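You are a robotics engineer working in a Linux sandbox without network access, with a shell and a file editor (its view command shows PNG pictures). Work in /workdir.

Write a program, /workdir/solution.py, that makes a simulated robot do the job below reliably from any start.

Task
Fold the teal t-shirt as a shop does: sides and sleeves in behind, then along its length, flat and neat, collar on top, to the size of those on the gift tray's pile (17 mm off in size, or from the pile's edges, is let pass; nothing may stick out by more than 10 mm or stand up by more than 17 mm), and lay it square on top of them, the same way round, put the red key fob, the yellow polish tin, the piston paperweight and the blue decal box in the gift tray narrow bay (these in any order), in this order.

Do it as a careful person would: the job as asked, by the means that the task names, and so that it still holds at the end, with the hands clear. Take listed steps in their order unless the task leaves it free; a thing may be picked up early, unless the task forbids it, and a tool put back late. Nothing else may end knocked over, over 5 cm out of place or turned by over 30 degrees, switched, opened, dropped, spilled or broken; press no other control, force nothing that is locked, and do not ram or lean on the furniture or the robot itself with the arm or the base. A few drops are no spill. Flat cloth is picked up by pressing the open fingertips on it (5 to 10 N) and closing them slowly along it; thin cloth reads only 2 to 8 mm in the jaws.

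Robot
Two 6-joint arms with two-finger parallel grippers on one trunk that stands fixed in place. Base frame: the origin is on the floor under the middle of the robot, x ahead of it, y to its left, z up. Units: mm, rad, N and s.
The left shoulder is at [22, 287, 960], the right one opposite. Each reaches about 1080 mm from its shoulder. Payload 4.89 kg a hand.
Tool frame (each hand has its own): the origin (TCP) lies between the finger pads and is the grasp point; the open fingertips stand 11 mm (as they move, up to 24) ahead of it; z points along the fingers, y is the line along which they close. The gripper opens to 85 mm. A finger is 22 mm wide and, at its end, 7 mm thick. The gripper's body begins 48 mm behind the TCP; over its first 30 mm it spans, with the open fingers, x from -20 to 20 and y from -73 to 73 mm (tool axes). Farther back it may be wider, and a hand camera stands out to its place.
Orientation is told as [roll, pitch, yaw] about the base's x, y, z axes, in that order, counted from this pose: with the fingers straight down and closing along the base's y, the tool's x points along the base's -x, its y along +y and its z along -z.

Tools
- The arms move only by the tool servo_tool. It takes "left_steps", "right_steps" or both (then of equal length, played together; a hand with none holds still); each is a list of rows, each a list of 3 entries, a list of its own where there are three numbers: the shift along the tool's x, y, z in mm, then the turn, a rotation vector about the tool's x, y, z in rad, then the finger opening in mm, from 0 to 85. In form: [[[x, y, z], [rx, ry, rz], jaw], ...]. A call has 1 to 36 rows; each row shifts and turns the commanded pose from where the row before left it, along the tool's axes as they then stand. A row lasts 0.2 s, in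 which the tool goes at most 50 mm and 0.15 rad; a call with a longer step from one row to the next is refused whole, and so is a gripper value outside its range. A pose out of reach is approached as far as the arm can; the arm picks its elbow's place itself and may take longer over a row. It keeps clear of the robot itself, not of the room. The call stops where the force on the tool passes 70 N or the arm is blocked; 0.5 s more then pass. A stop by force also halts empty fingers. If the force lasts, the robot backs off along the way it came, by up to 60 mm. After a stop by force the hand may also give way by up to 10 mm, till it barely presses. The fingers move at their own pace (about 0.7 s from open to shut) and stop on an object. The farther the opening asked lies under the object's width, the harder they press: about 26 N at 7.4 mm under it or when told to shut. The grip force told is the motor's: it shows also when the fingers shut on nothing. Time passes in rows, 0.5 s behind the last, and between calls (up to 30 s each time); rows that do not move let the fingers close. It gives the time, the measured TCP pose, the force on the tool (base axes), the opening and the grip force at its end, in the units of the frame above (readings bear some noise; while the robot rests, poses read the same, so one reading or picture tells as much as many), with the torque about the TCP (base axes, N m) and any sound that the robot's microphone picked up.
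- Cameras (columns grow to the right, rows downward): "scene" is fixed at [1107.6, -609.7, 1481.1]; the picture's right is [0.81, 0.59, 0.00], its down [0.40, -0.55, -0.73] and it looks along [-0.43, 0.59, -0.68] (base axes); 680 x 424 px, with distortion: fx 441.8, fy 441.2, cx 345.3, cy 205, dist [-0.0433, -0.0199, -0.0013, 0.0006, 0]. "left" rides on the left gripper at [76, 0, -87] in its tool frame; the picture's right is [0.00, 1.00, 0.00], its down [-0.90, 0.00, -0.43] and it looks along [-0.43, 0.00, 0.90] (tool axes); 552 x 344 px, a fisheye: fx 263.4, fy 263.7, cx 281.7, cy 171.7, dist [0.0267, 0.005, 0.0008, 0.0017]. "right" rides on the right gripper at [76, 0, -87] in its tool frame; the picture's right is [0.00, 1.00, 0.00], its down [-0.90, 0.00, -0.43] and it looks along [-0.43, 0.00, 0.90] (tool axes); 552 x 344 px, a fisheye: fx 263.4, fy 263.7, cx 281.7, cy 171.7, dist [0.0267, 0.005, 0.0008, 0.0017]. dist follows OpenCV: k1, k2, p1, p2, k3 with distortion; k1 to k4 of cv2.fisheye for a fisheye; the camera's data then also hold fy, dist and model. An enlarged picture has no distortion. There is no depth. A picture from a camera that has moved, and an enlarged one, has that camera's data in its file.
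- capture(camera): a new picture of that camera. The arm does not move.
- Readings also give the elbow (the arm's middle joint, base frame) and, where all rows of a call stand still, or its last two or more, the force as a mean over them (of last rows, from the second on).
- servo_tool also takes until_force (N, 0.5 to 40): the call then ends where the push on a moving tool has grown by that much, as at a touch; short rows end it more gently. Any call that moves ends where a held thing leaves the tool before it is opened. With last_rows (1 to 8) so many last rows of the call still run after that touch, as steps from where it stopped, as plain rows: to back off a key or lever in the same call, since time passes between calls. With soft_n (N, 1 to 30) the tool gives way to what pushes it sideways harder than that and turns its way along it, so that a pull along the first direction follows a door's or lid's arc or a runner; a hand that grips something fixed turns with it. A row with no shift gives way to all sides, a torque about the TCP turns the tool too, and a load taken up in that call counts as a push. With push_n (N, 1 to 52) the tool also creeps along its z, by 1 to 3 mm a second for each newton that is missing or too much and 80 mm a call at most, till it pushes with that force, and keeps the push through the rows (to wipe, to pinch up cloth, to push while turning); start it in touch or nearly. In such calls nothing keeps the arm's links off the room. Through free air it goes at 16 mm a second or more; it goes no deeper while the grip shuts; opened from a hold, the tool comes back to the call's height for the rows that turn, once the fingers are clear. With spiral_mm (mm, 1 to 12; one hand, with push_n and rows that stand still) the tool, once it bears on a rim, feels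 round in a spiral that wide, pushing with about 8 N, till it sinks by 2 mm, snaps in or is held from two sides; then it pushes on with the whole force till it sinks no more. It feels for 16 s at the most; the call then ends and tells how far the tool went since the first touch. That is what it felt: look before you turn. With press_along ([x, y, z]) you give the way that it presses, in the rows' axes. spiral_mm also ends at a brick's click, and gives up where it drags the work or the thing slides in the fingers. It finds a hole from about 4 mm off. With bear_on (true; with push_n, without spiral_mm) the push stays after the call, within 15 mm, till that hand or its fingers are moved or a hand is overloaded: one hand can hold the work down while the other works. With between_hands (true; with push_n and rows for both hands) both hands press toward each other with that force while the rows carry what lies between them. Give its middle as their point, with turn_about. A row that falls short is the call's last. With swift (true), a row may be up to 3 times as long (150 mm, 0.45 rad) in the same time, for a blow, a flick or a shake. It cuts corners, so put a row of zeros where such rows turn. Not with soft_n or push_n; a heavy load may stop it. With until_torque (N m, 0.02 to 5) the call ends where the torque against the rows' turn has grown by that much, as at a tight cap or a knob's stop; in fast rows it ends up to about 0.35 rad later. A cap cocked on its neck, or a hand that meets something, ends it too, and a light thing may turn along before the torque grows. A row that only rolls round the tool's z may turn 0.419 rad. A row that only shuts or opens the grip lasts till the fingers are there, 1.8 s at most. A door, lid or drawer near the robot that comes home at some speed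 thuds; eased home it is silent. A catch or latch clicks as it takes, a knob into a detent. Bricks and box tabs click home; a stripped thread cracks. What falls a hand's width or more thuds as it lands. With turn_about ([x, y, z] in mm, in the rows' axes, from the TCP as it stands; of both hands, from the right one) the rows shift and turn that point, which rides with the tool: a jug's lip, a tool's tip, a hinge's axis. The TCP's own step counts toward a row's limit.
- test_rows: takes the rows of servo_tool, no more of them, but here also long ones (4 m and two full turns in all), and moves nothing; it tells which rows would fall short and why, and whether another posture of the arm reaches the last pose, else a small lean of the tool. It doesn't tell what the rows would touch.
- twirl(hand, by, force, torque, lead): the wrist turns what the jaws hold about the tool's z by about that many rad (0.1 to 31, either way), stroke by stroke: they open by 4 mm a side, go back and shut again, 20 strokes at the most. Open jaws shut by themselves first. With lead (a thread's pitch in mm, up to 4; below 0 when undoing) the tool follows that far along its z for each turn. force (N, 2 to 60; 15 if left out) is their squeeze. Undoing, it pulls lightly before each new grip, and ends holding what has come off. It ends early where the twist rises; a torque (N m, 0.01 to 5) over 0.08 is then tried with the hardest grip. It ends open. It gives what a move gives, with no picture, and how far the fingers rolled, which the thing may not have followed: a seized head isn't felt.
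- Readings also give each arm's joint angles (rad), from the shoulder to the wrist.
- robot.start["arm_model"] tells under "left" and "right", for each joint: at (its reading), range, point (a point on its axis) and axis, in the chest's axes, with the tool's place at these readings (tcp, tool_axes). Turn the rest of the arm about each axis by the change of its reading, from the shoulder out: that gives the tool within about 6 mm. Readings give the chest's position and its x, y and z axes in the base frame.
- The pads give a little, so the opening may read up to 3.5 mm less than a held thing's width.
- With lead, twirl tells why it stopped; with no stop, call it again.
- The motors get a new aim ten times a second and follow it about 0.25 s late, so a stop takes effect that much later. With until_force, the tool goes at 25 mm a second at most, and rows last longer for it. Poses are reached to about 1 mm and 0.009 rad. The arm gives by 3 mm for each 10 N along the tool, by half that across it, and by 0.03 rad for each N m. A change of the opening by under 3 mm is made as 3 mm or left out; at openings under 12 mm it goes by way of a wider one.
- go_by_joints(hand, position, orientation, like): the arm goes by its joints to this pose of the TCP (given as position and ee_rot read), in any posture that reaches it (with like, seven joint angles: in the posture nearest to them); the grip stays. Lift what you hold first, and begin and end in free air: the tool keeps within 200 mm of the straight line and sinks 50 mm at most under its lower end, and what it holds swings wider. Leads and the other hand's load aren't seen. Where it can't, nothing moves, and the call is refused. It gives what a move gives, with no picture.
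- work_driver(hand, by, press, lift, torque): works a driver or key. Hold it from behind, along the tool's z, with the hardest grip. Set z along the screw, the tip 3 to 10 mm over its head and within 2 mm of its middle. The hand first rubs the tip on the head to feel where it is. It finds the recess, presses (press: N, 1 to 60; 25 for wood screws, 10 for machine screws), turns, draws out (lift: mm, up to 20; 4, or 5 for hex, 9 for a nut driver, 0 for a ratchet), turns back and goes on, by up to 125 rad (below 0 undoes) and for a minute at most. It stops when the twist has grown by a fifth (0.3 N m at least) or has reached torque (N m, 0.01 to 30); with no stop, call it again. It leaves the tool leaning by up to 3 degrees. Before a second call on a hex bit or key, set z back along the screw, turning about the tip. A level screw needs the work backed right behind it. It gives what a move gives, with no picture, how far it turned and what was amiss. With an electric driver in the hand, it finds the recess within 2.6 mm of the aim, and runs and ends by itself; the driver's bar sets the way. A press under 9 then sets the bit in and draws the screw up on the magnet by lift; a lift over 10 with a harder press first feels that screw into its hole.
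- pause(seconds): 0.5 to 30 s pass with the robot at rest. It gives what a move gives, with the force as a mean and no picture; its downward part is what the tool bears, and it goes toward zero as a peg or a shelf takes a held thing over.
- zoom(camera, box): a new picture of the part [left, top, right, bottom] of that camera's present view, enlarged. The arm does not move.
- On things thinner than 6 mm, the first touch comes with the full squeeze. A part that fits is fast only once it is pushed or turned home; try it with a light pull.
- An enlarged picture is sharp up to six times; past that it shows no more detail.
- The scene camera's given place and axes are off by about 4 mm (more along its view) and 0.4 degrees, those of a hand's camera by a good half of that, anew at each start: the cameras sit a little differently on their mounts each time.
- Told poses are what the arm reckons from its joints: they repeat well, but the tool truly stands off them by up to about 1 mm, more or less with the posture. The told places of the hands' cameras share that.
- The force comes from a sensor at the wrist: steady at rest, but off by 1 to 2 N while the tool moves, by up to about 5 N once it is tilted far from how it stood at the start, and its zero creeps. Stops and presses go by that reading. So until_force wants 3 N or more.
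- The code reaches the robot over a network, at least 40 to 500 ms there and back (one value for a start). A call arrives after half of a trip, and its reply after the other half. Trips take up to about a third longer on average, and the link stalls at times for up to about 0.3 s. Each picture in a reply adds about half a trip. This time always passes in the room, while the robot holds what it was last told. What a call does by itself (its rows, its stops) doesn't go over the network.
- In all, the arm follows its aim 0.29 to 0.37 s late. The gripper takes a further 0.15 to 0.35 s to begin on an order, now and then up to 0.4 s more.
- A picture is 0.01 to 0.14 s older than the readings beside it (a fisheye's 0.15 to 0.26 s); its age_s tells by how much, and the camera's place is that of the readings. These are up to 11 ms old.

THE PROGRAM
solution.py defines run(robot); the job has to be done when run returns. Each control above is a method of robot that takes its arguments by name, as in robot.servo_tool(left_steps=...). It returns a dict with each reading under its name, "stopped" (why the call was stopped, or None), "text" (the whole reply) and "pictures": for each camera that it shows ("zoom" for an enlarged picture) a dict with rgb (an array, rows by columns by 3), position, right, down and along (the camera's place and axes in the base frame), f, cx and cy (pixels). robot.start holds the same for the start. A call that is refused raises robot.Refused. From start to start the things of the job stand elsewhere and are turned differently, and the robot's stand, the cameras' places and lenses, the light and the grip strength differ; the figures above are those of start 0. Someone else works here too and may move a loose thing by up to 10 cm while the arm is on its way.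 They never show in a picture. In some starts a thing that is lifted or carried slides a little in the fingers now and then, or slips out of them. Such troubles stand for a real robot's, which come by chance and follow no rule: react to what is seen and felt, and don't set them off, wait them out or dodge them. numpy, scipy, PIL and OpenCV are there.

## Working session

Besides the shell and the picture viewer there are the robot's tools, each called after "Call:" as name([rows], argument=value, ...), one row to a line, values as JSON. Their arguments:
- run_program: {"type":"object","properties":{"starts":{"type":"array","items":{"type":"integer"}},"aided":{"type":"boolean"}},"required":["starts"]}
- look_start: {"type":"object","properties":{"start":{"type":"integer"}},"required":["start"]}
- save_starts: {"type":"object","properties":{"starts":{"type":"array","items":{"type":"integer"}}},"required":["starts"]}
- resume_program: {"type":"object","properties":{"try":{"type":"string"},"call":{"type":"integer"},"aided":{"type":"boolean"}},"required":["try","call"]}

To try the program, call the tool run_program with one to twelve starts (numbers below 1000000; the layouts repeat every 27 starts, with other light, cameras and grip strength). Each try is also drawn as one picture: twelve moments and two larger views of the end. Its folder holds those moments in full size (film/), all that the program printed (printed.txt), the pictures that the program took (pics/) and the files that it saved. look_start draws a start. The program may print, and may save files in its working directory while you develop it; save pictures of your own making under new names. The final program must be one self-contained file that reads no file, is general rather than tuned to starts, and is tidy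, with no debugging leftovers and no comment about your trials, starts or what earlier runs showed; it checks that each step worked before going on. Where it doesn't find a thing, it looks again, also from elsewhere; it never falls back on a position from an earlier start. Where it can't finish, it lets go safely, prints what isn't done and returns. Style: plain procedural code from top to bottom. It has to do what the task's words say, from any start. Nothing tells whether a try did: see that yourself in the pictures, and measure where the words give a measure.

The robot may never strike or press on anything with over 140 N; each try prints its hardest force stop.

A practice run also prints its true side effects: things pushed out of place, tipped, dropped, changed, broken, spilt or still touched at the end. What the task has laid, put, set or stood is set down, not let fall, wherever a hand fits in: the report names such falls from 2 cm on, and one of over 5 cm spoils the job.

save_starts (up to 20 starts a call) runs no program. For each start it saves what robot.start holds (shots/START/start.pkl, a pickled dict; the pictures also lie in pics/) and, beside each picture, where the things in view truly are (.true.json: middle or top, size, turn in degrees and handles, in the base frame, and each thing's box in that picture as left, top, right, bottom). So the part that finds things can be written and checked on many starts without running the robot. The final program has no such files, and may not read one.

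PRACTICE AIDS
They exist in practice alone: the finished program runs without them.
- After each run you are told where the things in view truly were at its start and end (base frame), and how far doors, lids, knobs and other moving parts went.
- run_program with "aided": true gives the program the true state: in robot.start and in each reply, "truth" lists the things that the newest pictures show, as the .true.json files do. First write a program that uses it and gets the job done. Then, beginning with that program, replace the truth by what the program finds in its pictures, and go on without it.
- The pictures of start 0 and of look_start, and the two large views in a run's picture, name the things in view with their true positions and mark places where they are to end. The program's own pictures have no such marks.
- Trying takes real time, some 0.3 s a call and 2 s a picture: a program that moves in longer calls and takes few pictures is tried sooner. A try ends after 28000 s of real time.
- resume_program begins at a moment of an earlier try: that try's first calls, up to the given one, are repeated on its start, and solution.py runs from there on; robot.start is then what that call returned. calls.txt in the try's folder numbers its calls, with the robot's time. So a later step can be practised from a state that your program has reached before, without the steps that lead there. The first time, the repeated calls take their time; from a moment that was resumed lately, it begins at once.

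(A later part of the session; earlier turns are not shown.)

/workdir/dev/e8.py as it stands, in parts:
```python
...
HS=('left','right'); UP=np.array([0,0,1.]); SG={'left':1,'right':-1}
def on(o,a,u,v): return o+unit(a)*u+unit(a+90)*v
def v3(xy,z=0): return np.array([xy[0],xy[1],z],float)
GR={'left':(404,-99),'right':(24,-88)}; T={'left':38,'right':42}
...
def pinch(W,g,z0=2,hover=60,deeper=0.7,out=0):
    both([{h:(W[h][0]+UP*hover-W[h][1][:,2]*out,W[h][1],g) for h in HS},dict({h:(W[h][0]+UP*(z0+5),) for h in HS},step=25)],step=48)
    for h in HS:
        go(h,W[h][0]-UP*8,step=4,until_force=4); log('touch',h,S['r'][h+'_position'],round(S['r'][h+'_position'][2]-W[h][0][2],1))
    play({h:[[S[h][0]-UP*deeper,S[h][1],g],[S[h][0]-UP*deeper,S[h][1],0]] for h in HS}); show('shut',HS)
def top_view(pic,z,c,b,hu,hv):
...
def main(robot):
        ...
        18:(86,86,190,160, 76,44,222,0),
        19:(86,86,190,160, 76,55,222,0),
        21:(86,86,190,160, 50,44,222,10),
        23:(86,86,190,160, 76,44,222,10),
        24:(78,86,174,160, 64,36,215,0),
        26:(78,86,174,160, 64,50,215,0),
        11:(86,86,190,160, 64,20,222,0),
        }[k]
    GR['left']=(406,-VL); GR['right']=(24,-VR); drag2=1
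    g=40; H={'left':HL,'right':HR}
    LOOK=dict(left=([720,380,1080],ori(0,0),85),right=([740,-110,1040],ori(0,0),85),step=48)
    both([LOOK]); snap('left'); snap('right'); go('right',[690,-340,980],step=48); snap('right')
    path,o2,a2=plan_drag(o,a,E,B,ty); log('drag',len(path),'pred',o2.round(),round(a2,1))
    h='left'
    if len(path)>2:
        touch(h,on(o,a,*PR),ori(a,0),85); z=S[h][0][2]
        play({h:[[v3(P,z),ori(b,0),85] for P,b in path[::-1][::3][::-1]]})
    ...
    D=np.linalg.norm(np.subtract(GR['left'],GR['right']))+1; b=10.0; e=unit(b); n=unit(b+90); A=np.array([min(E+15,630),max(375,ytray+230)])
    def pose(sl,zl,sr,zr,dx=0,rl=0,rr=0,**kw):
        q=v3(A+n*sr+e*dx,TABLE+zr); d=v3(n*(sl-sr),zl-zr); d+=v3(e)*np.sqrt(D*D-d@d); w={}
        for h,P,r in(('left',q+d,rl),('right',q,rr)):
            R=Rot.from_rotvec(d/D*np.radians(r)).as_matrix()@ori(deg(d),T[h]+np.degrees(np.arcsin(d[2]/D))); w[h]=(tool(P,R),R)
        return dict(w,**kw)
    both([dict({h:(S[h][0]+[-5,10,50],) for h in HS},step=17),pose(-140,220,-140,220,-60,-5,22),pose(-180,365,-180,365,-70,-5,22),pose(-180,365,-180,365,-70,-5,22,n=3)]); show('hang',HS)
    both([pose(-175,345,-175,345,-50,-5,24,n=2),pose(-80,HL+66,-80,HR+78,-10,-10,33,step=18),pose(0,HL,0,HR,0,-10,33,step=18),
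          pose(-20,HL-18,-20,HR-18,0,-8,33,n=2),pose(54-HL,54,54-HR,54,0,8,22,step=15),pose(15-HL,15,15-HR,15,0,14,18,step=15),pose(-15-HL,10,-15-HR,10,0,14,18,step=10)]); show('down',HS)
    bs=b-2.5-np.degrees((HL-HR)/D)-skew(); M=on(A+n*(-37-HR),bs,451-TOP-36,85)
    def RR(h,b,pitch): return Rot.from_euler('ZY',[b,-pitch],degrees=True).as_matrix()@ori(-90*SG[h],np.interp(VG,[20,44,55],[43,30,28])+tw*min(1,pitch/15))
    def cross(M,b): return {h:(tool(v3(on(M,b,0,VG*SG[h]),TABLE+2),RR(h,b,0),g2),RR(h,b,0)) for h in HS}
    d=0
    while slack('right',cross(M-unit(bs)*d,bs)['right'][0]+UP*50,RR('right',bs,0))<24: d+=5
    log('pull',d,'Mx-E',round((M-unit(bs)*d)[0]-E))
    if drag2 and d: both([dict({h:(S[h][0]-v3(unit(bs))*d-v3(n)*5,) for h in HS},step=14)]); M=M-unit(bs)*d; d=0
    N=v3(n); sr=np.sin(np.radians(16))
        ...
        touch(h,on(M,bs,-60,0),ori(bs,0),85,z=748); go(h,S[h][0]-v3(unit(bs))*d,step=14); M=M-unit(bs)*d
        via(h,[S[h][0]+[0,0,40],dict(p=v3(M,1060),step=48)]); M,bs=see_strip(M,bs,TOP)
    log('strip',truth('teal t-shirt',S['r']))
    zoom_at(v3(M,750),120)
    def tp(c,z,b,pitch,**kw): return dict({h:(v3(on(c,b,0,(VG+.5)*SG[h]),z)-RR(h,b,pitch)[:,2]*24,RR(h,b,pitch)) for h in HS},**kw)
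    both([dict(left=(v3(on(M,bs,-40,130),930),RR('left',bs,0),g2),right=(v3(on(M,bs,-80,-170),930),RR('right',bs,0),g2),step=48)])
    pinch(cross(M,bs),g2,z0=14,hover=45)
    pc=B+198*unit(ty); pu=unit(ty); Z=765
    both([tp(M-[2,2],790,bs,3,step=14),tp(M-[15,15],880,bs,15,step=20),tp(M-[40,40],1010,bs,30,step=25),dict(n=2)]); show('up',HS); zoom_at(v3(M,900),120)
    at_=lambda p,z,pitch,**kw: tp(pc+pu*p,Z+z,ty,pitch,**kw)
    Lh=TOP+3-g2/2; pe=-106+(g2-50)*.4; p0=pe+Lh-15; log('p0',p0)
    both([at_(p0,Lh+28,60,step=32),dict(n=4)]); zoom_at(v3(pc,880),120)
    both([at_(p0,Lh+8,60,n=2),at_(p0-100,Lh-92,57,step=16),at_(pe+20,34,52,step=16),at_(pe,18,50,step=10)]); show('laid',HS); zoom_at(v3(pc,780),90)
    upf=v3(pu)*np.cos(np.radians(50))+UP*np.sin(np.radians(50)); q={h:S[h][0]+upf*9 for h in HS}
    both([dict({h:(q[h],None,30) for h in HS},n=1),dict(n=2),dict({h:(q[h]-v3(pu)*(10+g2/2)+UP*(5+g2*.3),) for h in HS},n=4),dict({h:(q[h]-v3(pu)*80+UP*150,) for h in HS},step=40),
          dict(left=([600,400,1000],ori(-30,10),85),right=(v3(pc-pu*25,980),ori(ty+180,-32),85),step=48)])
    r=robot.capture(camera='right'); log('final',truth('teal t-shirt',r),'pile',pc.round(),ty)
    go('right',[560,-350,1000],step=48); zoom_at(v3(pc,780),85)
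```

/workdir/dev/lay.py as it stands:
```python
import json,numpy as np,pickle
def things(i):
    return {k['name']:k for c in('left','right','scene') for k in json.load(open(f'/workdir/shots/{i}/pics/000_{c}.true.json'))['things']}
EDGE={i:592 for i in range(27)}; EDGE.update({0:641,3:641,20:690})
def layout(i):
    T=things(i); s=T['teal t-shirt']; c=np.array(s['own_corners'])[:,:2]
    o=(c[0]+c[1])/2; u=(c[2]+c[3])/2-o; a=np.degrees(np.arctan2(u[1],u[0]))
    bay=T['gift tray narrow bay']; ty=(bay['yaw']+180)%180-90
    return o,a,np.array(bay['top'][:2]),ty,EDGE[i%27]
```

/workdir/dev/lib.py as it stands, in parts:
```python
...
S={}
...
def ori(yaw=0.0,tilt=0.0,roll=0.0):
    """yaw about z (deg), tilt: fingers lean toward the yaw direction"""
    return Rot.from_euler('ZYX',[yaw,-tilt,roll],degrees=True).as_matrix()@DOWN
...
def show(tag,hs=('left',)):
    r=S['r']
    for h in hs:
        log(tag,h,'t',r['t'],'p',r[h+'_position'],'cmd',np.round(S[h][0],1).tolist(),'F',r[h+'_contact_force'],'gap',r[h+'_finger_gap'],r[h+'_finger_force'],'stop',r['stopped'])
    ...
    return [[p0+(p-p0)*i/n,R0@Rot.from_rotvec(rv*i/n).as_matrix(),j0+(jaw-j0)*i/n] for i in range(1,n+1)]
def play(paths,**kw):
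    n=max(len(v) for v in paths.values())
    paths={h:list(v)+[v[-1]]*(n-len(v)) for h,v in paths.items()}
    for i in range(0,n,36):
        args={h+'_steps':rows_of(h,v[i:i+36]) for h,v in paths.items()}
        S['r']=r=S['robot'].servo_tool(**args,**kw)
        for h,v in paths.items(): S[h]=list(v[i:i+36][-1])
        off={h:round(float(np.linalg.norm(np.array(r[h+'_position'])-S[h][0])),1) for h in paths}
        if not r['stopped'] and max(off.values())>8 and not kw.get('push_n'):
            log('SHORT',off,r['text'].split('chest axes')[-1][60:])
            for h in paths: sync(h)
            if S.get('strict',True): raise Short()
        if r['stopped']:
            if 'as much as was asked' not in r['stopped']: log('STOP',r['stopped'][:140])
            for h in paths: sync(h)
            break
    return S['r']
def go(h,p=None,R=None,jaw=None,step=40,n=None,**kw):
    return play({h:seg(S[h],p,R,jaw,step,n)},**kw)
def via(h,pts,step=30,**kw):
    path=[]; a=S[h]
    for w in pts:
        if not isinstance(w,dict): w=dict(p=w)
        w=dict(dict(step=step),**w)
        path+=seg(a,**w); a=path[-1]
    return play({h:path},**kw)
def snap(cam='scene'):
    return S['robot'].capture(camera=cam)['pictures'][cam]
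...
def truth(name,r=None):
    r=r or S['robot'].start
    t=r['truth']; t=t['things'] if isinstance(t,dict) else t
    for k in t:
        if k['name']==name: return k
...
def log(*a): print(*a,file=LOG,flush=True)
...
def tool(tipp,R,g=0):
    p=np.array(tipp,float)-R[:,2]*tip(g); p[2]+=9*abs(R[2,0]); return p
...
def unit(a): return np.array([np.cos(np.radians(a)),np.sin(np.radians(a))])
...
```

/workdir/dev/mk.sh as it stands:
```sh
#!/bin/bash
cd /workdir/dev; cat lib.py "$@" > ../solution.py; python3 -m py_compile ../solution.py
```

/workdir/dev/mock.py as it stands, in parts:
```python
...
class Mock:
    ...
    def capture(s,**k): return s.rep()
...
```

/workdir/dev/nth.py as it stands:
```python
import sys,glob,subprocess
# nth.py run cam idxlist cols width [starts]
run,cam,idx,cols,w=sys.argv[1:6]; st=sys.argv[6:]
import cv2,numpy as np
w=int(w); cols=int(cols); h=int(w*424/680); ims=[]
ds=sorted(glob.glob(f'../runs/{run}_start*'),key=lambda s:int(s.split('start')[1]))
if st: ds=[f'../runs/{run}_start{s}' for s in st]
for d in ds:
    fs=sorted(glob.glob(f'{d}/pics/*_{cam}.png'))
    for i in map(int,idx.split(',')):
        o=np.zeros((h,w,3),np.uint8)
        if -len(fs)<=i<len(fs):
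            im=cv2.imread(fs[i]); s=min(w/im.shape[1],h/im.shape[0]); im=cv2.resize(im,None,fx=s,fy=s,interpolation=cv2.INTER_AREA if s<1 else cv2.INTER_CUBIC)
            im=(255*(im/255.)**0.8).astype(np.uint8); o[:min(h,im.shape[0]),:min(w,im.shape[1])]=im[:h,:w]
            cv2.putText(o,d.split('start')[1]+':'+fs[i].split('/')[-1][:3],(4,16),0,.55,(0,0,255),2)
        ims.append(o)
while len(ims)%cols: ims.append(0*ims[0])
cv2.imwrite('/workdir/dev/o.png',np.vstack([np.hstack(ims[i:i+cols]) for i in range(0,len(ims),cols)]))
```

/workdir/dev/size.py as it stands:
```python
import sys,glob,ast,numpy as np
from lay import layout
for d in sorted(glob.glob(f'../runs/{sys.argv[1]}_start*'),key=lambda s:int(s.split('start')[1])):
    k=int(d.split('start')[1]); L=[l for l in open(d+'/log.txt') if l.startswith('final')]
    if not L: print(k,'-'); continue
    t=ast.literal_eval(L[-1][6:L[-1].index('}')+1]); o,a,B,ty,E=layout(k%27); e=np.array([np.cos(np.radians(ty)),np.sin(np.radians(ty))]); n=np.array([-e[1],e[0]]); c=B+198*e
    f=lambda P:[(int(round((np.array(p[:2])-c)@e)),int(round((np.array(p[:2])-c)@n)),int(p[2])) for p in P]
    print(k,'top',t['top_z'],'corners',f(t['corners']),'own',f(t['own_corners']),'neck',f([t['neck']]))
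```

```bash
cd /workdir/dev; python3 - <<'E'
s=open('lib.py').read()
s=s.replace("def play(paths,**kw):","def play(paths,tol=8,**kw):").replace("max(off.values())>8 and","max(off.values())>tol and")
open('lib.py','w').write(s)
s=open('e8.py').read()
a=s.index("    #  VL VR"); b=s.index("    GR['left']=(406")
s=s[:a]+'''    VL,VR,HL,HR,TOP=88,88,194,164,222
    g2,VG,V0,tw,inw={
        1:(50,44,30,15,0),
        5:(50,44,30,22,0),
        8:(50,55,25,15,0),
        14:(50,55,25,22,0),
        16:(76,44,30,10,0),
        18:(76,44,30,18,0),
        19:(76,55,25,15,0),
        21:(76,36,34,8,0),
        23:(85,28,38,0,0),
        24:(36,44,30,15,0),
        26:(50,64,22,22,0),
        11:(50,52,27,8,8),
        }[k]
'''+s[b:]
s=s.replace("for h in HS}); show('shut',HS)","for h in HS},tol=13); show('shut',HS)")
s=s.replace("show('down',HS)","show('down',HS); snap('left'); snap('right')")
s=s.replace("def RR(h,b,pitch): return Rot.from_euler('ZY',[b,-pitch],degrees=True).as_matrix()@ori(-90*SG[h],np.interp(VG,[20,44,55],[43,30,28])+tw*min(1,pitch/15))",
 "def RR(h,b,pitch,f=0): return Rot.from_euler('ZY',[b,-pitch],degrees=True).as_matrix()@ori(-90*SG[h],V0+tw*f)")
s=s.replace("def tp(c,z,b,pitch,**kw): return dict({h:(v3(on(c,b,0,(VG+.5)*SG[h]),z)-RR(h,b,pitch)[:,2]*24,RR(h,b,pitch)) for h in HS},**kw)",
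 "def tp(c,z,b,pitch,f=1,**kw): return dict({h:(v3(on(c,b,0,(VG+.5-inw*f)*SG[h]),z)-RR(h,b,pitch,f)[:,2]*24,RR(h,b,pitch,f)) for h in HS},**kw)")
s=s.replace("tp(M-[2,2],790,bs,3,step=14)","tp(M-[2,2],790,bs,3,.3,step=14)")
s=s.replace("at_(p0-100,Lh-92,57,step=16),at_(pe+20,34,52,step=16),at_(pe,18,50,step=10)","at_(p0-100,Lh-92,57,step=16),at_(pe+20,34,52,f=.2,step=16),at_(pe,18,50,f=0,step=10)")
s=s.replace("pe=-106+(g2-50)*.4; p0=pe+Lh-15;","pe=-103+(g2-50)*.4; p0=pe+Lh-13;")
a=s.index("    r=robot.capture(camera='right')")
s=s[:a]+'''    r=robot.capture(camera='right'); log('final',truth('teal t-shirt',r),'pile',pc.round(),ty); h='right'; S['strict']=False
    R0=ori(ty+180,-32); pn=unit(ty+90)
    for dv in(-50,50): go(h,v3(pc-pu*25+pn*dv,930),step=48); snap(h)
    via(h,[dict(p=v3(pc-pu*100,960),R=ori(ty+180,0)),dict(R=ori(ty+90,10)),dict(R=ori(ty,10)),dict(p=v3(pc-pu*200,845),R=ori(ty,60))],step=48); snap(h)
    via(h,[dict(p=v3(pc-pu*130-pn*130,900),R=ori(ty+45,50)),dict(p=v3(pc-pn*180-pu*10,845),R=ori(ty+75,60))],step=48); snap(h)
    Rp=ori(ty,15); via(h,[dict(p=v3(pc-pu*95,900),R=Rp,jaw=70)],step=48)
    for u,v in((-98,-40),(-98,40),(-40,0),(20,-40),(20,40)):
        P=pc+pu*u+pn*v; via(h,[tool(v3(P,825),Rp,70),tool(v3(P,808),Rp,70)]); go(h,tool(v3(P,768),Rp,70),step=5,until_force=7); log('pat',u,v,round(S[h][0][2]-tool(v3(P,0),Rp,70)[2],1),S['r'][h+'_contact_force']); go(h,tool(v3(P,825),Rp,70))
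    via(h,[dict(p=v3(pc-pu*130-pn*130,900),R=ori(ty+45,50),jaw=85),dict(p=v3(pc-pn*180-pu*10,845),R=ori(ty+75,60))],step=48)
    r=robot.capture(camera='right'); log('patted',truth('teal t-shirt',r))
'''
open('e9.py','w').write(s)
E
./mk.sh e9.py; python3 mock.py 1 5 8 14 16 18 19 21 23 24 26 11
```

```text
1 t 112 []
5 t 111 []
8 t 112 [(43, 348, 12, 335), (44, 348, 14, 336), (45, 348, 12, 335)]
14 t 111 []
16 t 110 []
18 t 110 []
19 t 111 []
21 t 111 [(18, 205, 25, 27), (19, 207, 25, 28), (20, 207, 24, 27), (21, 207, 24, 27), (22, 211, 29, 31), (43, 348, 12, 390), (44, 348, 14, 393), (45, 348, 12, 390)]
23 t 111 [(18, 219, 26, 7), (19, 221, 26, 7), (20, 221, 25, 7), (21, 221, 25, 7), (22, 224, 29, 11), (23, 109, 114, 24), (24, 110, 114, 24), (25, 253, 87, 24), (43, 348, 2, 322), (44, 348, 4, 323), (45, 348, 2, 322)]
24 t 110 []
26 t 110 []
11 t 111 [(28, 348, 11, 362), (40, 348, 6, 422), (41, 348, 8, 441), (42, 348, 6, 441), (43, 348, -22, 386), (44, 348, -20, 390), (45, 348, -22, 386)]
```

Call:
run_program(starts=[1,5,8,14,16,18,19,21,23,24,26,11], aided=true)

```text
start 1: the program ran to its end; ended at 155 s after 63 calls; force stops 0; side effects: none; picture: runs/015_start1/film.png
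truly, at the start (base frame, mm): teal t-shirt middle [882.0, 374.0, 742.0], its own corners (two of the hem, then the upper outer ends) [[686.0, 581.0, 742.0], [623.0, 254.0, 742.0], [947.0, 104.0, 743.0], [1042.0, 600.0, 743.0]], the middle of its top edge [1081.0, 335.0, 742.0], 100% lying open; red key fob middle [912.0, -321.0, 748.0], turned -43.0 degrees; gift tray narrow bay top [691.0, -116.0, 744.0], turned -87.0 degrees; yellow polish tin middle [721.0, -355.0, 751.0], turned 69.0 degrees; piston paperweight middle [670.0, -445.0, 759.0], turned -108.0 degrees; blue decal box middle [828.0, -350.0, 750.0], turned -64.0 degrees
truly, at the end (base frame, mm): teal t-shirt middle [869.0, -107.0, 777.0], its own corners (two of the hem, then the upper outer ends) [[949.0, -79.0, 774.0], [952.0, -142.0, 771.0], [929.0, -103.0, 782.0], [914.0, -89.0, 774.0]], the middle of its top edge [983.0, -100.0, 766.0], 30% lying open; red key fob middle [912.0, -321.0, 748.0], turned -43.0 degrees; gift tray narrow bay top [691.0, -116.0, 744.0], turned -87.0 degrees; yellow polish tin middle [721.0, -355.0, 751.0], turned 69.0 degrees; piston paperweight middle [670.0, -445.0, 759.0], turned -108.0 degrees; blue decal box middle [828.0, -350.0, 750.0], turned -64.0 degrees; folded teal t-shirt middle [889.0, -105.0, 754.0], turned -88.0 degrees; gift tray middle [846.0, -108.0, 751.0], turned -87.0 degrees

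start 5: the program ran to its end; ended at 128 s after 63 calls; force stops 0; side effects: none; picture: runs/015_start5/film.png
truly, at the start (base frame, mm): teal t-shirt middle [843.0, 369.0, 742.0], its own corners (two of the hem, then the upper outer ends) [[609.0, 532.0, 742.0], [615.0, 199.0, 742.0], [962.0, 119.0, 743.0], [953.0, 623.0, 743.0]], the middle of its top edge [1046.0, 373.0, 742.0], 100% lying open; red key fob middle [839.0, -318.0, 748.0], turned -106.0 degrees; gift tray narrow bay top [698.0, -108.0, 744.0], turned -88.0 degrees; yellow polish tin middle [736.0, -318.0, 751.0], turned 96.0 degrees; piston paperweight middle [661.0, -372.0, 759.0], turned -21.0 degrees; blue decal box middle [775.0, -435.0, 750.0], turned 139.0 degrees
truly, at the end (base frame, mm): teal t-shirt middle [875.0, -104.0, 780.0], its own corners (two of the hem, then the upper outer ends) [[939.0, -68.0, 768.0], [933.0, -120.0, 766.0], [931.0, -108.0, 769.0], [923.0, -80.0, 776.0]], the middle of its top edge [988.0, -106.0, 766.0], 28% lying open; red key fob middle [839.0, -318.0, 748.0], turned -106.0 degrees; gift tray narrow bay top [698.0, -108.0, 744.0], turned -88.0 degrees; yellow polish tin middle [736.0, -318.0, 751.0], turned 96.0 degrees; piston paperweight middle [661.0, -372.0, 759.0], turned -21.0 degrees; blue decal box middle [775.0, -435.0, 750.0], turned 139.0 degrees; folded teal t-shirt middle [896.0, -100.0, 754.0], turned -89.0 degrees; gift tray middle [853.0, -103.0, 751.0], turned -88.0 degrees

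start 8: the program ran to its end; ended at 139 s after 63 calls; force stops 0; side effects: none; picture: runs/015_start8/film.png
truly, at the start (base frame, mm): teal t-shirt middle [889.0, 436.0, 742.0], its own corners (two of the hem, then the upper outer ends) [[675.0, 626.0, 742.0], [641.0, 295.0, 742.0], [976.0, 173.0, 743.0], [1029.0, 675.0, 743.0]], the middle of its top edge [1090.0, 415.0, 742.0], 100% lying open; red key fob middle [817.0, -199.0, 748.0], turned 2.0 degrees; gift tray narrow bay top [691.0, -1.0, 744.0], turned -90.0 degrees; yellow polish tin middle [691.0, -217.0, 751.0], turned -83.0 degrees; piston paperweight middle [715.0, -303.0, 759.0], turned -123.0 degrees; blue decal box middle [852.0, -286.0, 750.0], turned -167.0 degrees
truly, at the end (base frame, mm): teal t-shirt middle [875.0, -6.0, 777.0], its own corners (two of the hem, then the upper outer ends) [[945.0, 53.0, 778.0], [936.0, -41.0, 770.0], [940.0, 0.0, 766.0], [928.0, 16.0, 771.0]], the middle of its top edge [994.0, -11.0, 766.0], 32% lying open; red key fob middle [817.0, -199.0, 748.0], turned 2.0 degrees; gift tray narrow bay top [691.0, -1.0, 744.0], turned -90.0 degrees; yellow polish tin middle [691.0, -217.0, 751.0], turned -83.0 degrees; piston paperweight middle [715.0, -303.0, 759.0], turned -123.0 degrees; blue decal box middle [852.0, -286.0, 750.0], turned -167.0 degrees; folded teal t-shirt middle [889.0, 0.0, 754.0], turned -91.0 degrees; gift tray middle [846.0, -1.0, 751.0], turned -90.0 degrees

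start 14: the program ran to its end; ended at 151 s after 63 calls; force stops 0; side effects: none; picture: runs/015_start14/film.png
truly, at the start (base frame, mm): teal t-shirt middle [886.0, 397.0, 742.0], its own corners (two of the hem, then the upper outer ends) [[669.0, 583.0, 742.0], [640.0, 252.0, 742.0], [977.0, 136.0, 743.0], [1022.0, 638.0, 743.0]], the middle of its top edge [1087.0, 379.0, 742.0], 100% lying open; red key fob middle [822.0, -276.0, 748.0], turned -91.0 degrees; gift tray narrow bay top [695.0, -23.0, 744.0], turned -94.0 degrees; yellow polish tin middle [694.0, -374.0, 751.0], turned -166.0 degrees; piston paperweight middle [733.0, -293.0, 759.0], turned -141.0 degrees; blue decal box middle [827.0, -349.0, 750.0], turned 123.0 degrees
truly, at the end (base frame, mm): teal t-shirt middle [871.0, -36.0, 778.0], its own corners (two of the hem, then the upper outer ends) [[954.0, -17.0, 770.0], [944.0, -80.0, 767.0], [933.0, -15.0, 777.0], [918.0, -32.0, 773.0]], the middle of its top edge [983.0, -35.0, 766.0], 29% lying open; red key fob middle [822.0, -276.0, 748.0], turned -91.0 degrees; gift tray narrow bay top [695.0, -23.0, 744.0], turned -94.0 degrees; yellow polish tin middle [694.0, -374.0, 751.0], turned -166.0 degrees; piston paperweight middle [733.0, -293.0, 759.0], turned -141.0 degrees; blue decal box middle [827.0, -349.0, 750.0], turned 123.0 degrees; folded teal t-shirt middle [893.0, -35.0, 754.0], turned -94.0 degrees; gift tray middle [850.0, -34.0, 751.0], turned -94.0 degrees

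start 16: the program ran to its end; ended at 127 s after 63 calls; force stops 0; side effects: none; picture: runs/015_start16/film.png
truly, at the start (base frame, mm): teal t-shirt middle [871.0, 435.0, 742.0], its own corners (two of the hem, then the upper outer ends) [[615.0, 561.0, 742.0], [670.0, 232.0, 742.0], [1025.0, 205.0, 743.0], [943.0, 702.0, 743.0]], the middle of its top edge [1071.0, 468.0, 742.0], 100% lying open; red key fob middle [799.0, -249.0, 748.0], turned -98.0 degrees; gift tray narrow bay top [702.0, -63.0, 744.0], turned -83.0 degrees; yellow polish tin middle [691.0, -287.0, 751.0], turned 133.0 degrees; piston paperweight middle [762.0, -408.0, 759.0], turned -124.0 degrees; blue decal box middle [855.0, -330.0, 750.0], turned 113.0 degrees; gift tray middle [857.0, -44.0, 751.0], turned -83.0 degrees; folded teal t-shirt middle [899.0, -38.0, 754.0], turned -84.0 degrees
truly, at the end (base frame, mm): teal t-shirt middle [877.0, -39.0, 778.0], its own corners (two of the hem, then the upper outer ends) [[963.0, -23.0, 768.0], [947.0, -51.0, 776.0], [919.0, 26.0, 786.0], [918.0, -89.0, 776.0]], the middle of its top edge [991.0, -7.0, 766.0], 26% lying open; red key fob middle [799.0, -249.0, 748.0], turned -98.0 degrees; gift tray narrow bay top [702.0, -63.0, 744.0], turned -83.0 degrees; yellow polish tin middle [691.0, -287.0, 751.0], turned 133.0 degrees; piston paperweight middle [762.0, -408.0, 759.0], turned -124.0 degrees; blue decal box middle [855.0, -330.0, 750.0], turned 113.0 degrees; folded teal t-shirt middle [899.0, -37.0, 754.0], turned -84.0 degrees; gift tray middle [857.0, -44.0, 751.0], turned -83.0 degrees

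start 18: the program ran to its end; ended at 136 s after 63 calls; force stops 0; side effects: none; picture: runs/015_start18/film.png
truly, at the start (base frame, mm): teal t-shirt middle [858.0, 367.0, 742.0], its own corners (two of the hem, then the upper outer ends) [[628.0, 536.0, 742.0], [623.0, 203.0, 742.0], [968.0, 113.0, 743.0], [976.0, 617.0, 743.0]], the middle of its top edge [1060.0, 364.0, 742.0], 100% lying open; red key fob middle [948.0, -339.0, 748.0], turned -95.0 degrees; gift tray narrow bay top [712.0, -104.0, 744.0], turned -87.0 degrees; yellow polish tin middle [746.0, -321.0, 751.0], turned 7.0 degrees; piston paperweight middle [688.0, -397.0, 759.0], turned 9.0 degrees; blue decal box middle [869.0, -437.0, 750.0], turned -157.0 degrees; gift tray middle [867.0, -96.0, 751.0], turned -87.0 degrees
truly, at the end (base frame, mm): teal t-shirt middle [887.0, -97.0, 777.0], its own corners (two of the hem, then the upper outer ends) [[977.0, -71.0, 781.0], [978.0, -124.0, 774.0], [937.0, -66.0, 780.0], [929.0, -104.0, 770.0]], the middle of its top edge [994.0, -94.0, 770.0], 28% lying open; red key fob middle [948.0, -339.0, 748.0], turned -95.0 degrees; gift tray narrow bay top [712.0, -104.0, 744.0], turned -87.0 degrees; yellow polish tin middle [746.0, -321.0, 751.0], turned 7.0 degrees; piston paperweight middle [688.0, -397.0, 759.0], turned 9.0 degrees; blue decal box middle [869.0, -437.0, 750.0], turned -157.0 degrees; folded teal t-shirt middle [909.0, -93.0, 754.0], turned -88.0 degrees; gift tray middle [867.0, -96.0, 751.0], turned -87.0 degrees

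start 19: the program ran to its end; ended at 128 s after 63 calls; force stops 0; side effects: none; picture: runs/015_start19/film.png
truly, at the start (base frame, mm): teal t-shirt middle [876.0, 393.0, 742.0], its own corners (two of the hem, then the upper outer ends) [[653.0, 573.0, 742.0], [635.0, 240.0, 742.0], [975.0, 135.0, 743.0], [1004.0, 639.0, 743.0]], the middle of its top edge [1078.0, 382.0, 742.0], 100% lying open; red key fob middle [943.0, -343.0, 748.0], turned -95.0 degrees; gift tray narrow bay top [670.0, -82.0, 744.0], turned -90.0 degrees; yellow polish tin middle [709.0, -299.0, 751.0], turned 123.0 degrees; piston paperweight middle [649.0, -410.0, 759.0], turned -141.0 degrees; blue decal box middle [846.0, -392.0, 750.0], turned 134.0 degrees; gift tray middle [826.0, -82.0, 751.0], turned -90.0 degrees; folded teal t-shirt middle [868.0, -81.0, 754.0], turned -91.0 degrees
truly, at the end (base frame, mm): teal t-shirt middle [845.0, -85.0, 779.0], its own corners (two of the hem, then the upper outer ends) [[924.0, -66.0, 774.0], [926.0, -118.0, 775.0], [899.0, -53.0, 785.0], [876.0, -50.0, 773.0]], the middle of its top edge [955.0, -88.0, 766.0], 28% lying open; red key fob middle [943.0, -343.0, 748.0], turned -95.0 degrees; gift tray narrow bay top [670.0, -82.0, 744.0], turned -90.0 degrees; yellow polish tin middle [709.0, -299.0, 751.0], turned 123.0 degrees; piston paperweight middle [649.0, -410.0, 759.0], turned -141.0 degrees; blue decal box middle [846.0, -392.0, 750.0], turned 134.0 degrees; folded teal t-shirt middle [868.0, -81.0, 754.0], turned -91.0 degrees; gift tray middle [826.0, -82.0, 751.0], turned -90.0 degrees

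start 21: the program ran to its end; ended at 151 s after 63 calls; force stops 0; side effects: none; picture: runs/015_start21/film.png
truly, at the start (base frame, mm): teal t-shirt middle [847.0, 446.0, 742.0], its own corners (two of the hem, then the upper outer ends) [[615.0, 612.0, 742.0], [615.0, 279.0, 742.0], [961.0, 193.0, 743.0], [961.0, 698.0, 743.0]], the middle of its top edge [1049.0, 446.0, 742.0], 100% lying open; red key fob middle [837.0, -283.0, 748.0], turned 172.0 degrees; gift tray narrow bay top [719.0, -53.0, 744.0], turned -90.0 degrees; yellow polish tin middle [698.0, -267.0, 751.0], turned -52.0 degrees; piston paperweight middle [695.0, -406.0, 759.0], turned -178.0 degrees; blue decal box middle [781.0, -400.0, 750.0], turned -142.0 degrees
truly, at the end (base frame, mm): teal t-shirt middle [904.0, -50.0, 778.0], its own corners (two of the hem, then the upper outer ends) [[977.0, -28.0, 772.0], [967.0, -70.0, 768.0], [972.0, -23.0, 790.0], [977.0, -66.0, 771.0]], the middle of its top edge [1016.0, -28.0, 773.0], 27% lying open; red key fob middle [837.0, -283.0, 748.0], turned 172.0 degrees; gift tray narrow bay top [719.0, -53.0, 744.0], turned -90.0 degrees; yellow polish tin middle [698.0, -267.0, 751.0], turned -52.0 degrees; piston paperweight middle [695.0, -406.0, 759.0], turned -178.0 degrees; blue decal box middle [781.0, -400.0, 750.0], turned -142.0 degrees; folded teal t-shirt middle [917.0, -50.0, 754.0], turned -90.0 degrees; gift tray middle [874.0, -52.0, 751.0], turned -90.0 degrees

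start 23: the program ran to its end; ended at 137 s after 63 calls; force stops 0; side effects: none; picture: runs/015_start23/film.png
truly, at the start (base frame, mm): teal t-shirt middle [889.0, 470.0, 742.0], its own corners (two of the hem, then the upper outer ends) [[641.0, 611.0, 742.0], [677.0, 280.0, 742.0], [1031.0, 232.0, 743.0], [975.0, 733.0, 742.0]], the middle of its top edge [1091.0, 493.0, 742.0], 100% lying open; red key fob middle [850.0, -178.0, 748.0], turned -95.0 degrees; gift tray narrow bay top [691.0, 23.0, 744.0], turned -93.0 degrees; yellow polish tin middle [652.0, -200.0, 751.0], turned 108.0 degrees; piston paperweight middle [648.0, -294.0, 759.0], turned 59.0 degrees; blue decal box middle [778.0, -347.0, 750.0], turned -154.0 degrees; gift tray middle [847.0, 15.0, 751.0], turned -93.0 degrees
truly, at the end (base frame, mm): teal t-shirt middle [872.0, 12.0, 777.0], its own corners (two of the hem, then the upper outer ends) [[961.0, 33.0, 769.0], [955.0, -13.0, 772.0], [937.0, 31.0, 783.0], [919.0, -3.0, 780.0]], the middle of its top edge [982.0, 1.0, 766.0], 29% lying open; red key fob middle [850.0, -178.0, 748.0], turned -95.0 degrees; gift tray narrow bay top [691.0, 23.0, 744.0], turned -93.0 degrees; yellow polish tin middle [652.0, -200.0, 751.0], turned 108.0 degrees; piston paperweight middle [644.0, -294.0, 759.0], turned 59.0 degrees; blue decal box middle [778.0, -347.0, 750.0], turned -154.0 degrees; folded teal t-shirt middle [889.0, 14.0, 754.0], turned -94.0 degrees; gift tray middle [847.0, 15.0, 751.0], turned -93.0 degrees

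start 24: the program ran to its end; ended at 131 s after 63 calls; force stops 0; side effects: none; picture: runs/015_start24/film.png
truly, at the start (base frame, mm): teal t-shirt middle [874.0, 437.0, 742.0], its own corners (two of the hem, then the upper outer ends) [[619.0, 564.0, 742.0], [673.0, 235.0, 742.0], [1028.0, 206.0, 743.0], [947.0, 704.0, 743.0]], the middle of its top edge [1074.0, 469.0, 742.0], 100% lying open; red key fob middle [873.0, -290.0, 748.0], turned 59.0 degrees; gift tray narrow bay top [674.0, -38.0, 744.0], turned -94.0 degrees; yellow polish tin middle [746.0, -271.0, 751.0], turned -61.0 degrees; piston paperweight middle [643.0, -358.0, 759.0], turned -24.0 degrees; blue decal box middle [815.0, -372.0, 750.0], turned 86.0 degrees; gift tray middle [829.0, -47.0, 751.0], turned -94.0 degrees
truly, at the end (base frame, mm): teal t-shirt middle [861.0, -44.0, 776.0], its own corners (two of the hem, then the upper outer ends) [[948.0, -12.0, 768.0], [934.0, -73.0, 772.0], [910.0, -24.0, 779.0], [948.0, -26.0, 772.0]], the middle of its top edge [969.0, -57.0, 766.0], 31% lying open; red key fob middle [873.0, -290.0, 748.0], turned 59.0 degrees; gift tray narrow bay top [674.0, -38.0, 744.0], turned -94.0 degrees; yellow polish tin middle [746.0, -271.0, 751.0], turned -61.0 degrees; piston paperweight middle [643.0, -358.0, 759.0], turned -24.0 degrees; blue decal box middle [815.0, -372.0, 750.0], turned 86.0 degrees; folded teal t-shirt middle [872.0, -49.0, 754.0], turned -94.0 degrees; gift tray middle [829.0, -47.0, 751.0], turned -94.0 degrees

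start 26: the program ran to its end; ended at 143 s after 63 calls; force stops 0; side effects: none; picture: runs/015_start26/film.png
truly, at the start (base frame, mm): teal t-shirt middle [900.0, 409.0, 742.0], its own corners (two of the hem, then the upper outer ends) [[635.0, 514.0, 742.0], [716.0, 191.0, 742.0], [1073.0, 192.0, 743.0], [950.0, 681.0, 743.0]], the middle of its top edge [1097.0, 458.0, 742.0], 100% lying open; red key fob middle [762.0, -237.0, 748.0], turned -84.0 degrees; gift tray narrow bay top [674.0, -48.0, 744.0], turned -90.0 degrees; yellow polish tin middle [677.0, -283.0, 751.0], turned -7.0 degrees; piston paperweight middle [790.0, -343.0, 759.0], turned 147.0 degrees; blue decal box middle [683.0, -367.0, 750.0], turned 90.0 degrees
truly, at the end (base frame, mm): teal t-shirt middle [850.0, -45.0, 777.0], its own corners (two of the hem, then the upper outer ends) [[942.0, -31.0, 770.0], [934.0, -71.0, 770.0], [898.0, 11.0, 789.0], [894.0, -49.0, 772.0]], the middle of its top edge [962.0, -27.0, 766.0], 28% lying open; red key fob middle [762.0, -237.0, 748.0], turned -84.0 degrees; gift tray narrow bay top [674.0, -48.0, 744.0], turned -90.0 degrees; yellow polish tin middle [677.0, -283.0, 751.0], turned -7.0 degrees; piston paperweight middle [790.0, -343.0, 759.0], turned 147.0 degrees; blue decal box middle [683.0, -367.0, 750.0], turned 90.0 degrees; folded teal t-shirt middle [872.0, -48.0, 754.0], turned -91.0 degrees; gift tray middle [830.0, -49.0, 751.0], turned -90.0 degrees

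start 11: the program ran to its end; ended at 139 s after 63 calls; force stops 0; side effects: none; picture: runs/015_start11/film.png
truly, at the start (base frame, mm): teal t-shirt middle [846.0, 434.0, 742.0], its own corners (two of the hem, then the upper outer ends) [[624.0, 614.0, 742.0], [605.0, 282.0, 742.0], [945.0, 176.0, 743.0], [974.0, 680.0, 743.0]], the middle of its top edge [1048.0, 423.0, 742.0], 100% lying open; red key fob middle [814.0, -247.0, 748.0], turned -65.0 degrees; gift tray narrow bay top [752.0, -48.0, 744.0], turned -86.0 degrees; yellow polish tin middle [639.0, -191.0, 751.0], turned 49.0 degrees; piston paperweight middle [724.0, -314.0, 759.0], turned -168.0 degrees; blue decal box middle [916.0, -260.0, 750.0], turned -133.0 degrees; gift tray middle [907.0, -37.0, 751.0], turned -86.0 degrees
truly, at the end (base frame, mm): teal t-shirt middle [931.0, -37.0, 777.0], its own corners (two of the hem, then the upper outer ends) [[1021.0, -1.0, 769.0], [1001.0, -63.0, 771.0], [984.0, 6.0, 786.0], [980.0, -58.0, 770.0]], the middle of its top edge [1042.0, -20.0, 766.0], 28% lying open; red key fob middle [814.0, -247.0, 748.0], turned -65.0 degrees; gift tray narrow bay top [752.0, -48.0, 744.0], turned -86.0 degrees; yellow polish tin middle [639.0, -191.0, 751.0], turned 49.0 degrees; piston paperweight middle [724.0, -314.0, 759.0], turned -168.0 degrees; blue decal box middle [916.0, -260.0, 750.0], turned -133.0 degrees; folded teal t-shirt middle [949.0, -32.0, 754.0], turned -86.0 degrees; gift tray middle [907.0, -37.0, 751.0], turned -86.0 degrees
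```

```bash
cd /workdir/dev; python3 size.py 015 | sed 's/own.*neck/neck/'; cd ../runs; for s in 1 5 8 11 14 16 18 19 21 23 24 26; do echo "== $s" $(grep -E "seen" 015_start$s/log.txt | sed 's/.*widths//') $(grep -E "^pat " 015_start$s/log.txt | cut -d' ' -f4) $(grep patted 015_start$s/log.txt | grep -o "top_z': [0-9]*") $(grep "^strip" 015_start$s/log.txt | grep -o "top_z': [0-9]*"); done; cd ../dev; python3 fin.py 015 right -6 785 6; python3 nth.py 015 right -3,-2,-1 6 300
```

```text
1 top 804.0 corners [(-112, -91, 777), (88, -96, 784), (82, 100, 775), (-116, 87, 781)] neck [(90, 1, 766)]
5 top 811.0 corners [(-114, -92, 780), (94, -89, 779), (99, 71, 794), (-103, 96, 785)] neck [(92, -5, 766)]
8 top 809.0 corners [(85, -120, 765), (104, 68, 803), (-106, 93, 787), (-111, -93, 776)] neck [(104, -8, 766)]
11 top 804.0 corners [(-114, -92, 787), (94, -91, 776), (97, 77, 800), (-108, 86, 785)] neck [(93, 8, 766)]
14 top 804.0 corners [(84, -96, 768), (90, 86, 794), (-104, 96, 780), (-116, -89, 787)] neck [(89, 11, 766)]
16 top 802.0 corners [(-107, -88, 775), (92, -79, 774), (97, 87, 783), (-121, 71, 786)] neck [(95, 20, 766)]
18 top 808.0 corners [(-117, -94, 772), (83, -87, 800), (81, 72, 793), (-106, 92, 784)] neck [(83, -4, 771)]
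19 top 808.0 corners [(76, -109, 783), (89, 72, 788), (-99, 88, 789), (-114, -92, 795)] neck [(86, -6, 766)]
21 top 804.0 corners [(85, -94, 765), (99, 94, 783), (-111, 82, 774), (-103, -82, 787)] neck [(100, 24, 771)]
23 top 800.0 corners [(85, -106, 776), (90, 91, 773), (-116, 85, 789), (-107, -86, 794)] neck [(94, -7, 766)]
24 top 804.0 corners [(81, -102, 760), (63, 135, 760), (-102, 89, 793), (-114, -91, 783)] neck [(98, 3, 766)]
26 top 801.0 corners [(-114, -89, 787), (93, -76, 772), (86, 100, 783), (-117, 82, 781)] neck [(89, 24, 766)]
== 1 [0, 177, 181, 185, 184, 181, 174, 171] 768.0 768.0 774.1 773.1 772.7 top_z': 797 top_z': 762
== 5 [0, 169, 175, 180, 178, 177, 172, 171] 768.0 768.0 778.7 772.6 768.0 top_z': 802 top_z': 767
== 8 [0, 188, 189, 190, 184, 178, 174, 171] 768.0 768.0 776.5 773.2 768.0 top_z': 798 top_z': 761
== 11 [0, 179, 180, 181, 176, 170, 166, 162] 768.0 768.0 773.8 773.8 809.2 top_z': 800 top_z': 767
== 14 [0, 183, 184, 186, 182, 177, 171, 167] 768.0 768.0 776.5 773.9 773.6 top_z': 798 top_z': 763
== 16 [0, 166, 168, 170, 169, 166, 162, 157] 768.0 768.0 776.1 774.5 774.3 top_z': 799 top_z': 765
== 18 [0, 183, 185, 186, 183, 177, 171, 169] 768.0 768.0 775.2 773.9 773.5 top_z': 802 top_z': 765
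== 19 [0, 185, 186, 189, 187, 184, 180, 176] 768.0 768.0 774.4 773.6 773.0 top_z': 801 top_z': 761
== 21 [0, 167, 169, 170, 170, 165, 158, 151] 768.0 768.0 772.4 768.0 768.0 top_z': 799 top_z': 766
== 23 [0, 184, 185, 185, 182, 178, 172, 170] 768.0 768.0 774.3 772.9 773.9 top_z': 796 top_z': 763
== 24 [0, 179, 182, 186, 186, 180, 173, 168] 768.0 768.0 773.2 771.9 772.6 top_z': 798 top_z': 765
== 26 [0, 170, 170, 173, 174, 171, 164, 160] 768.0 768.0 775.1 775.3 775.6 top_z': 796 top_z': 764
```

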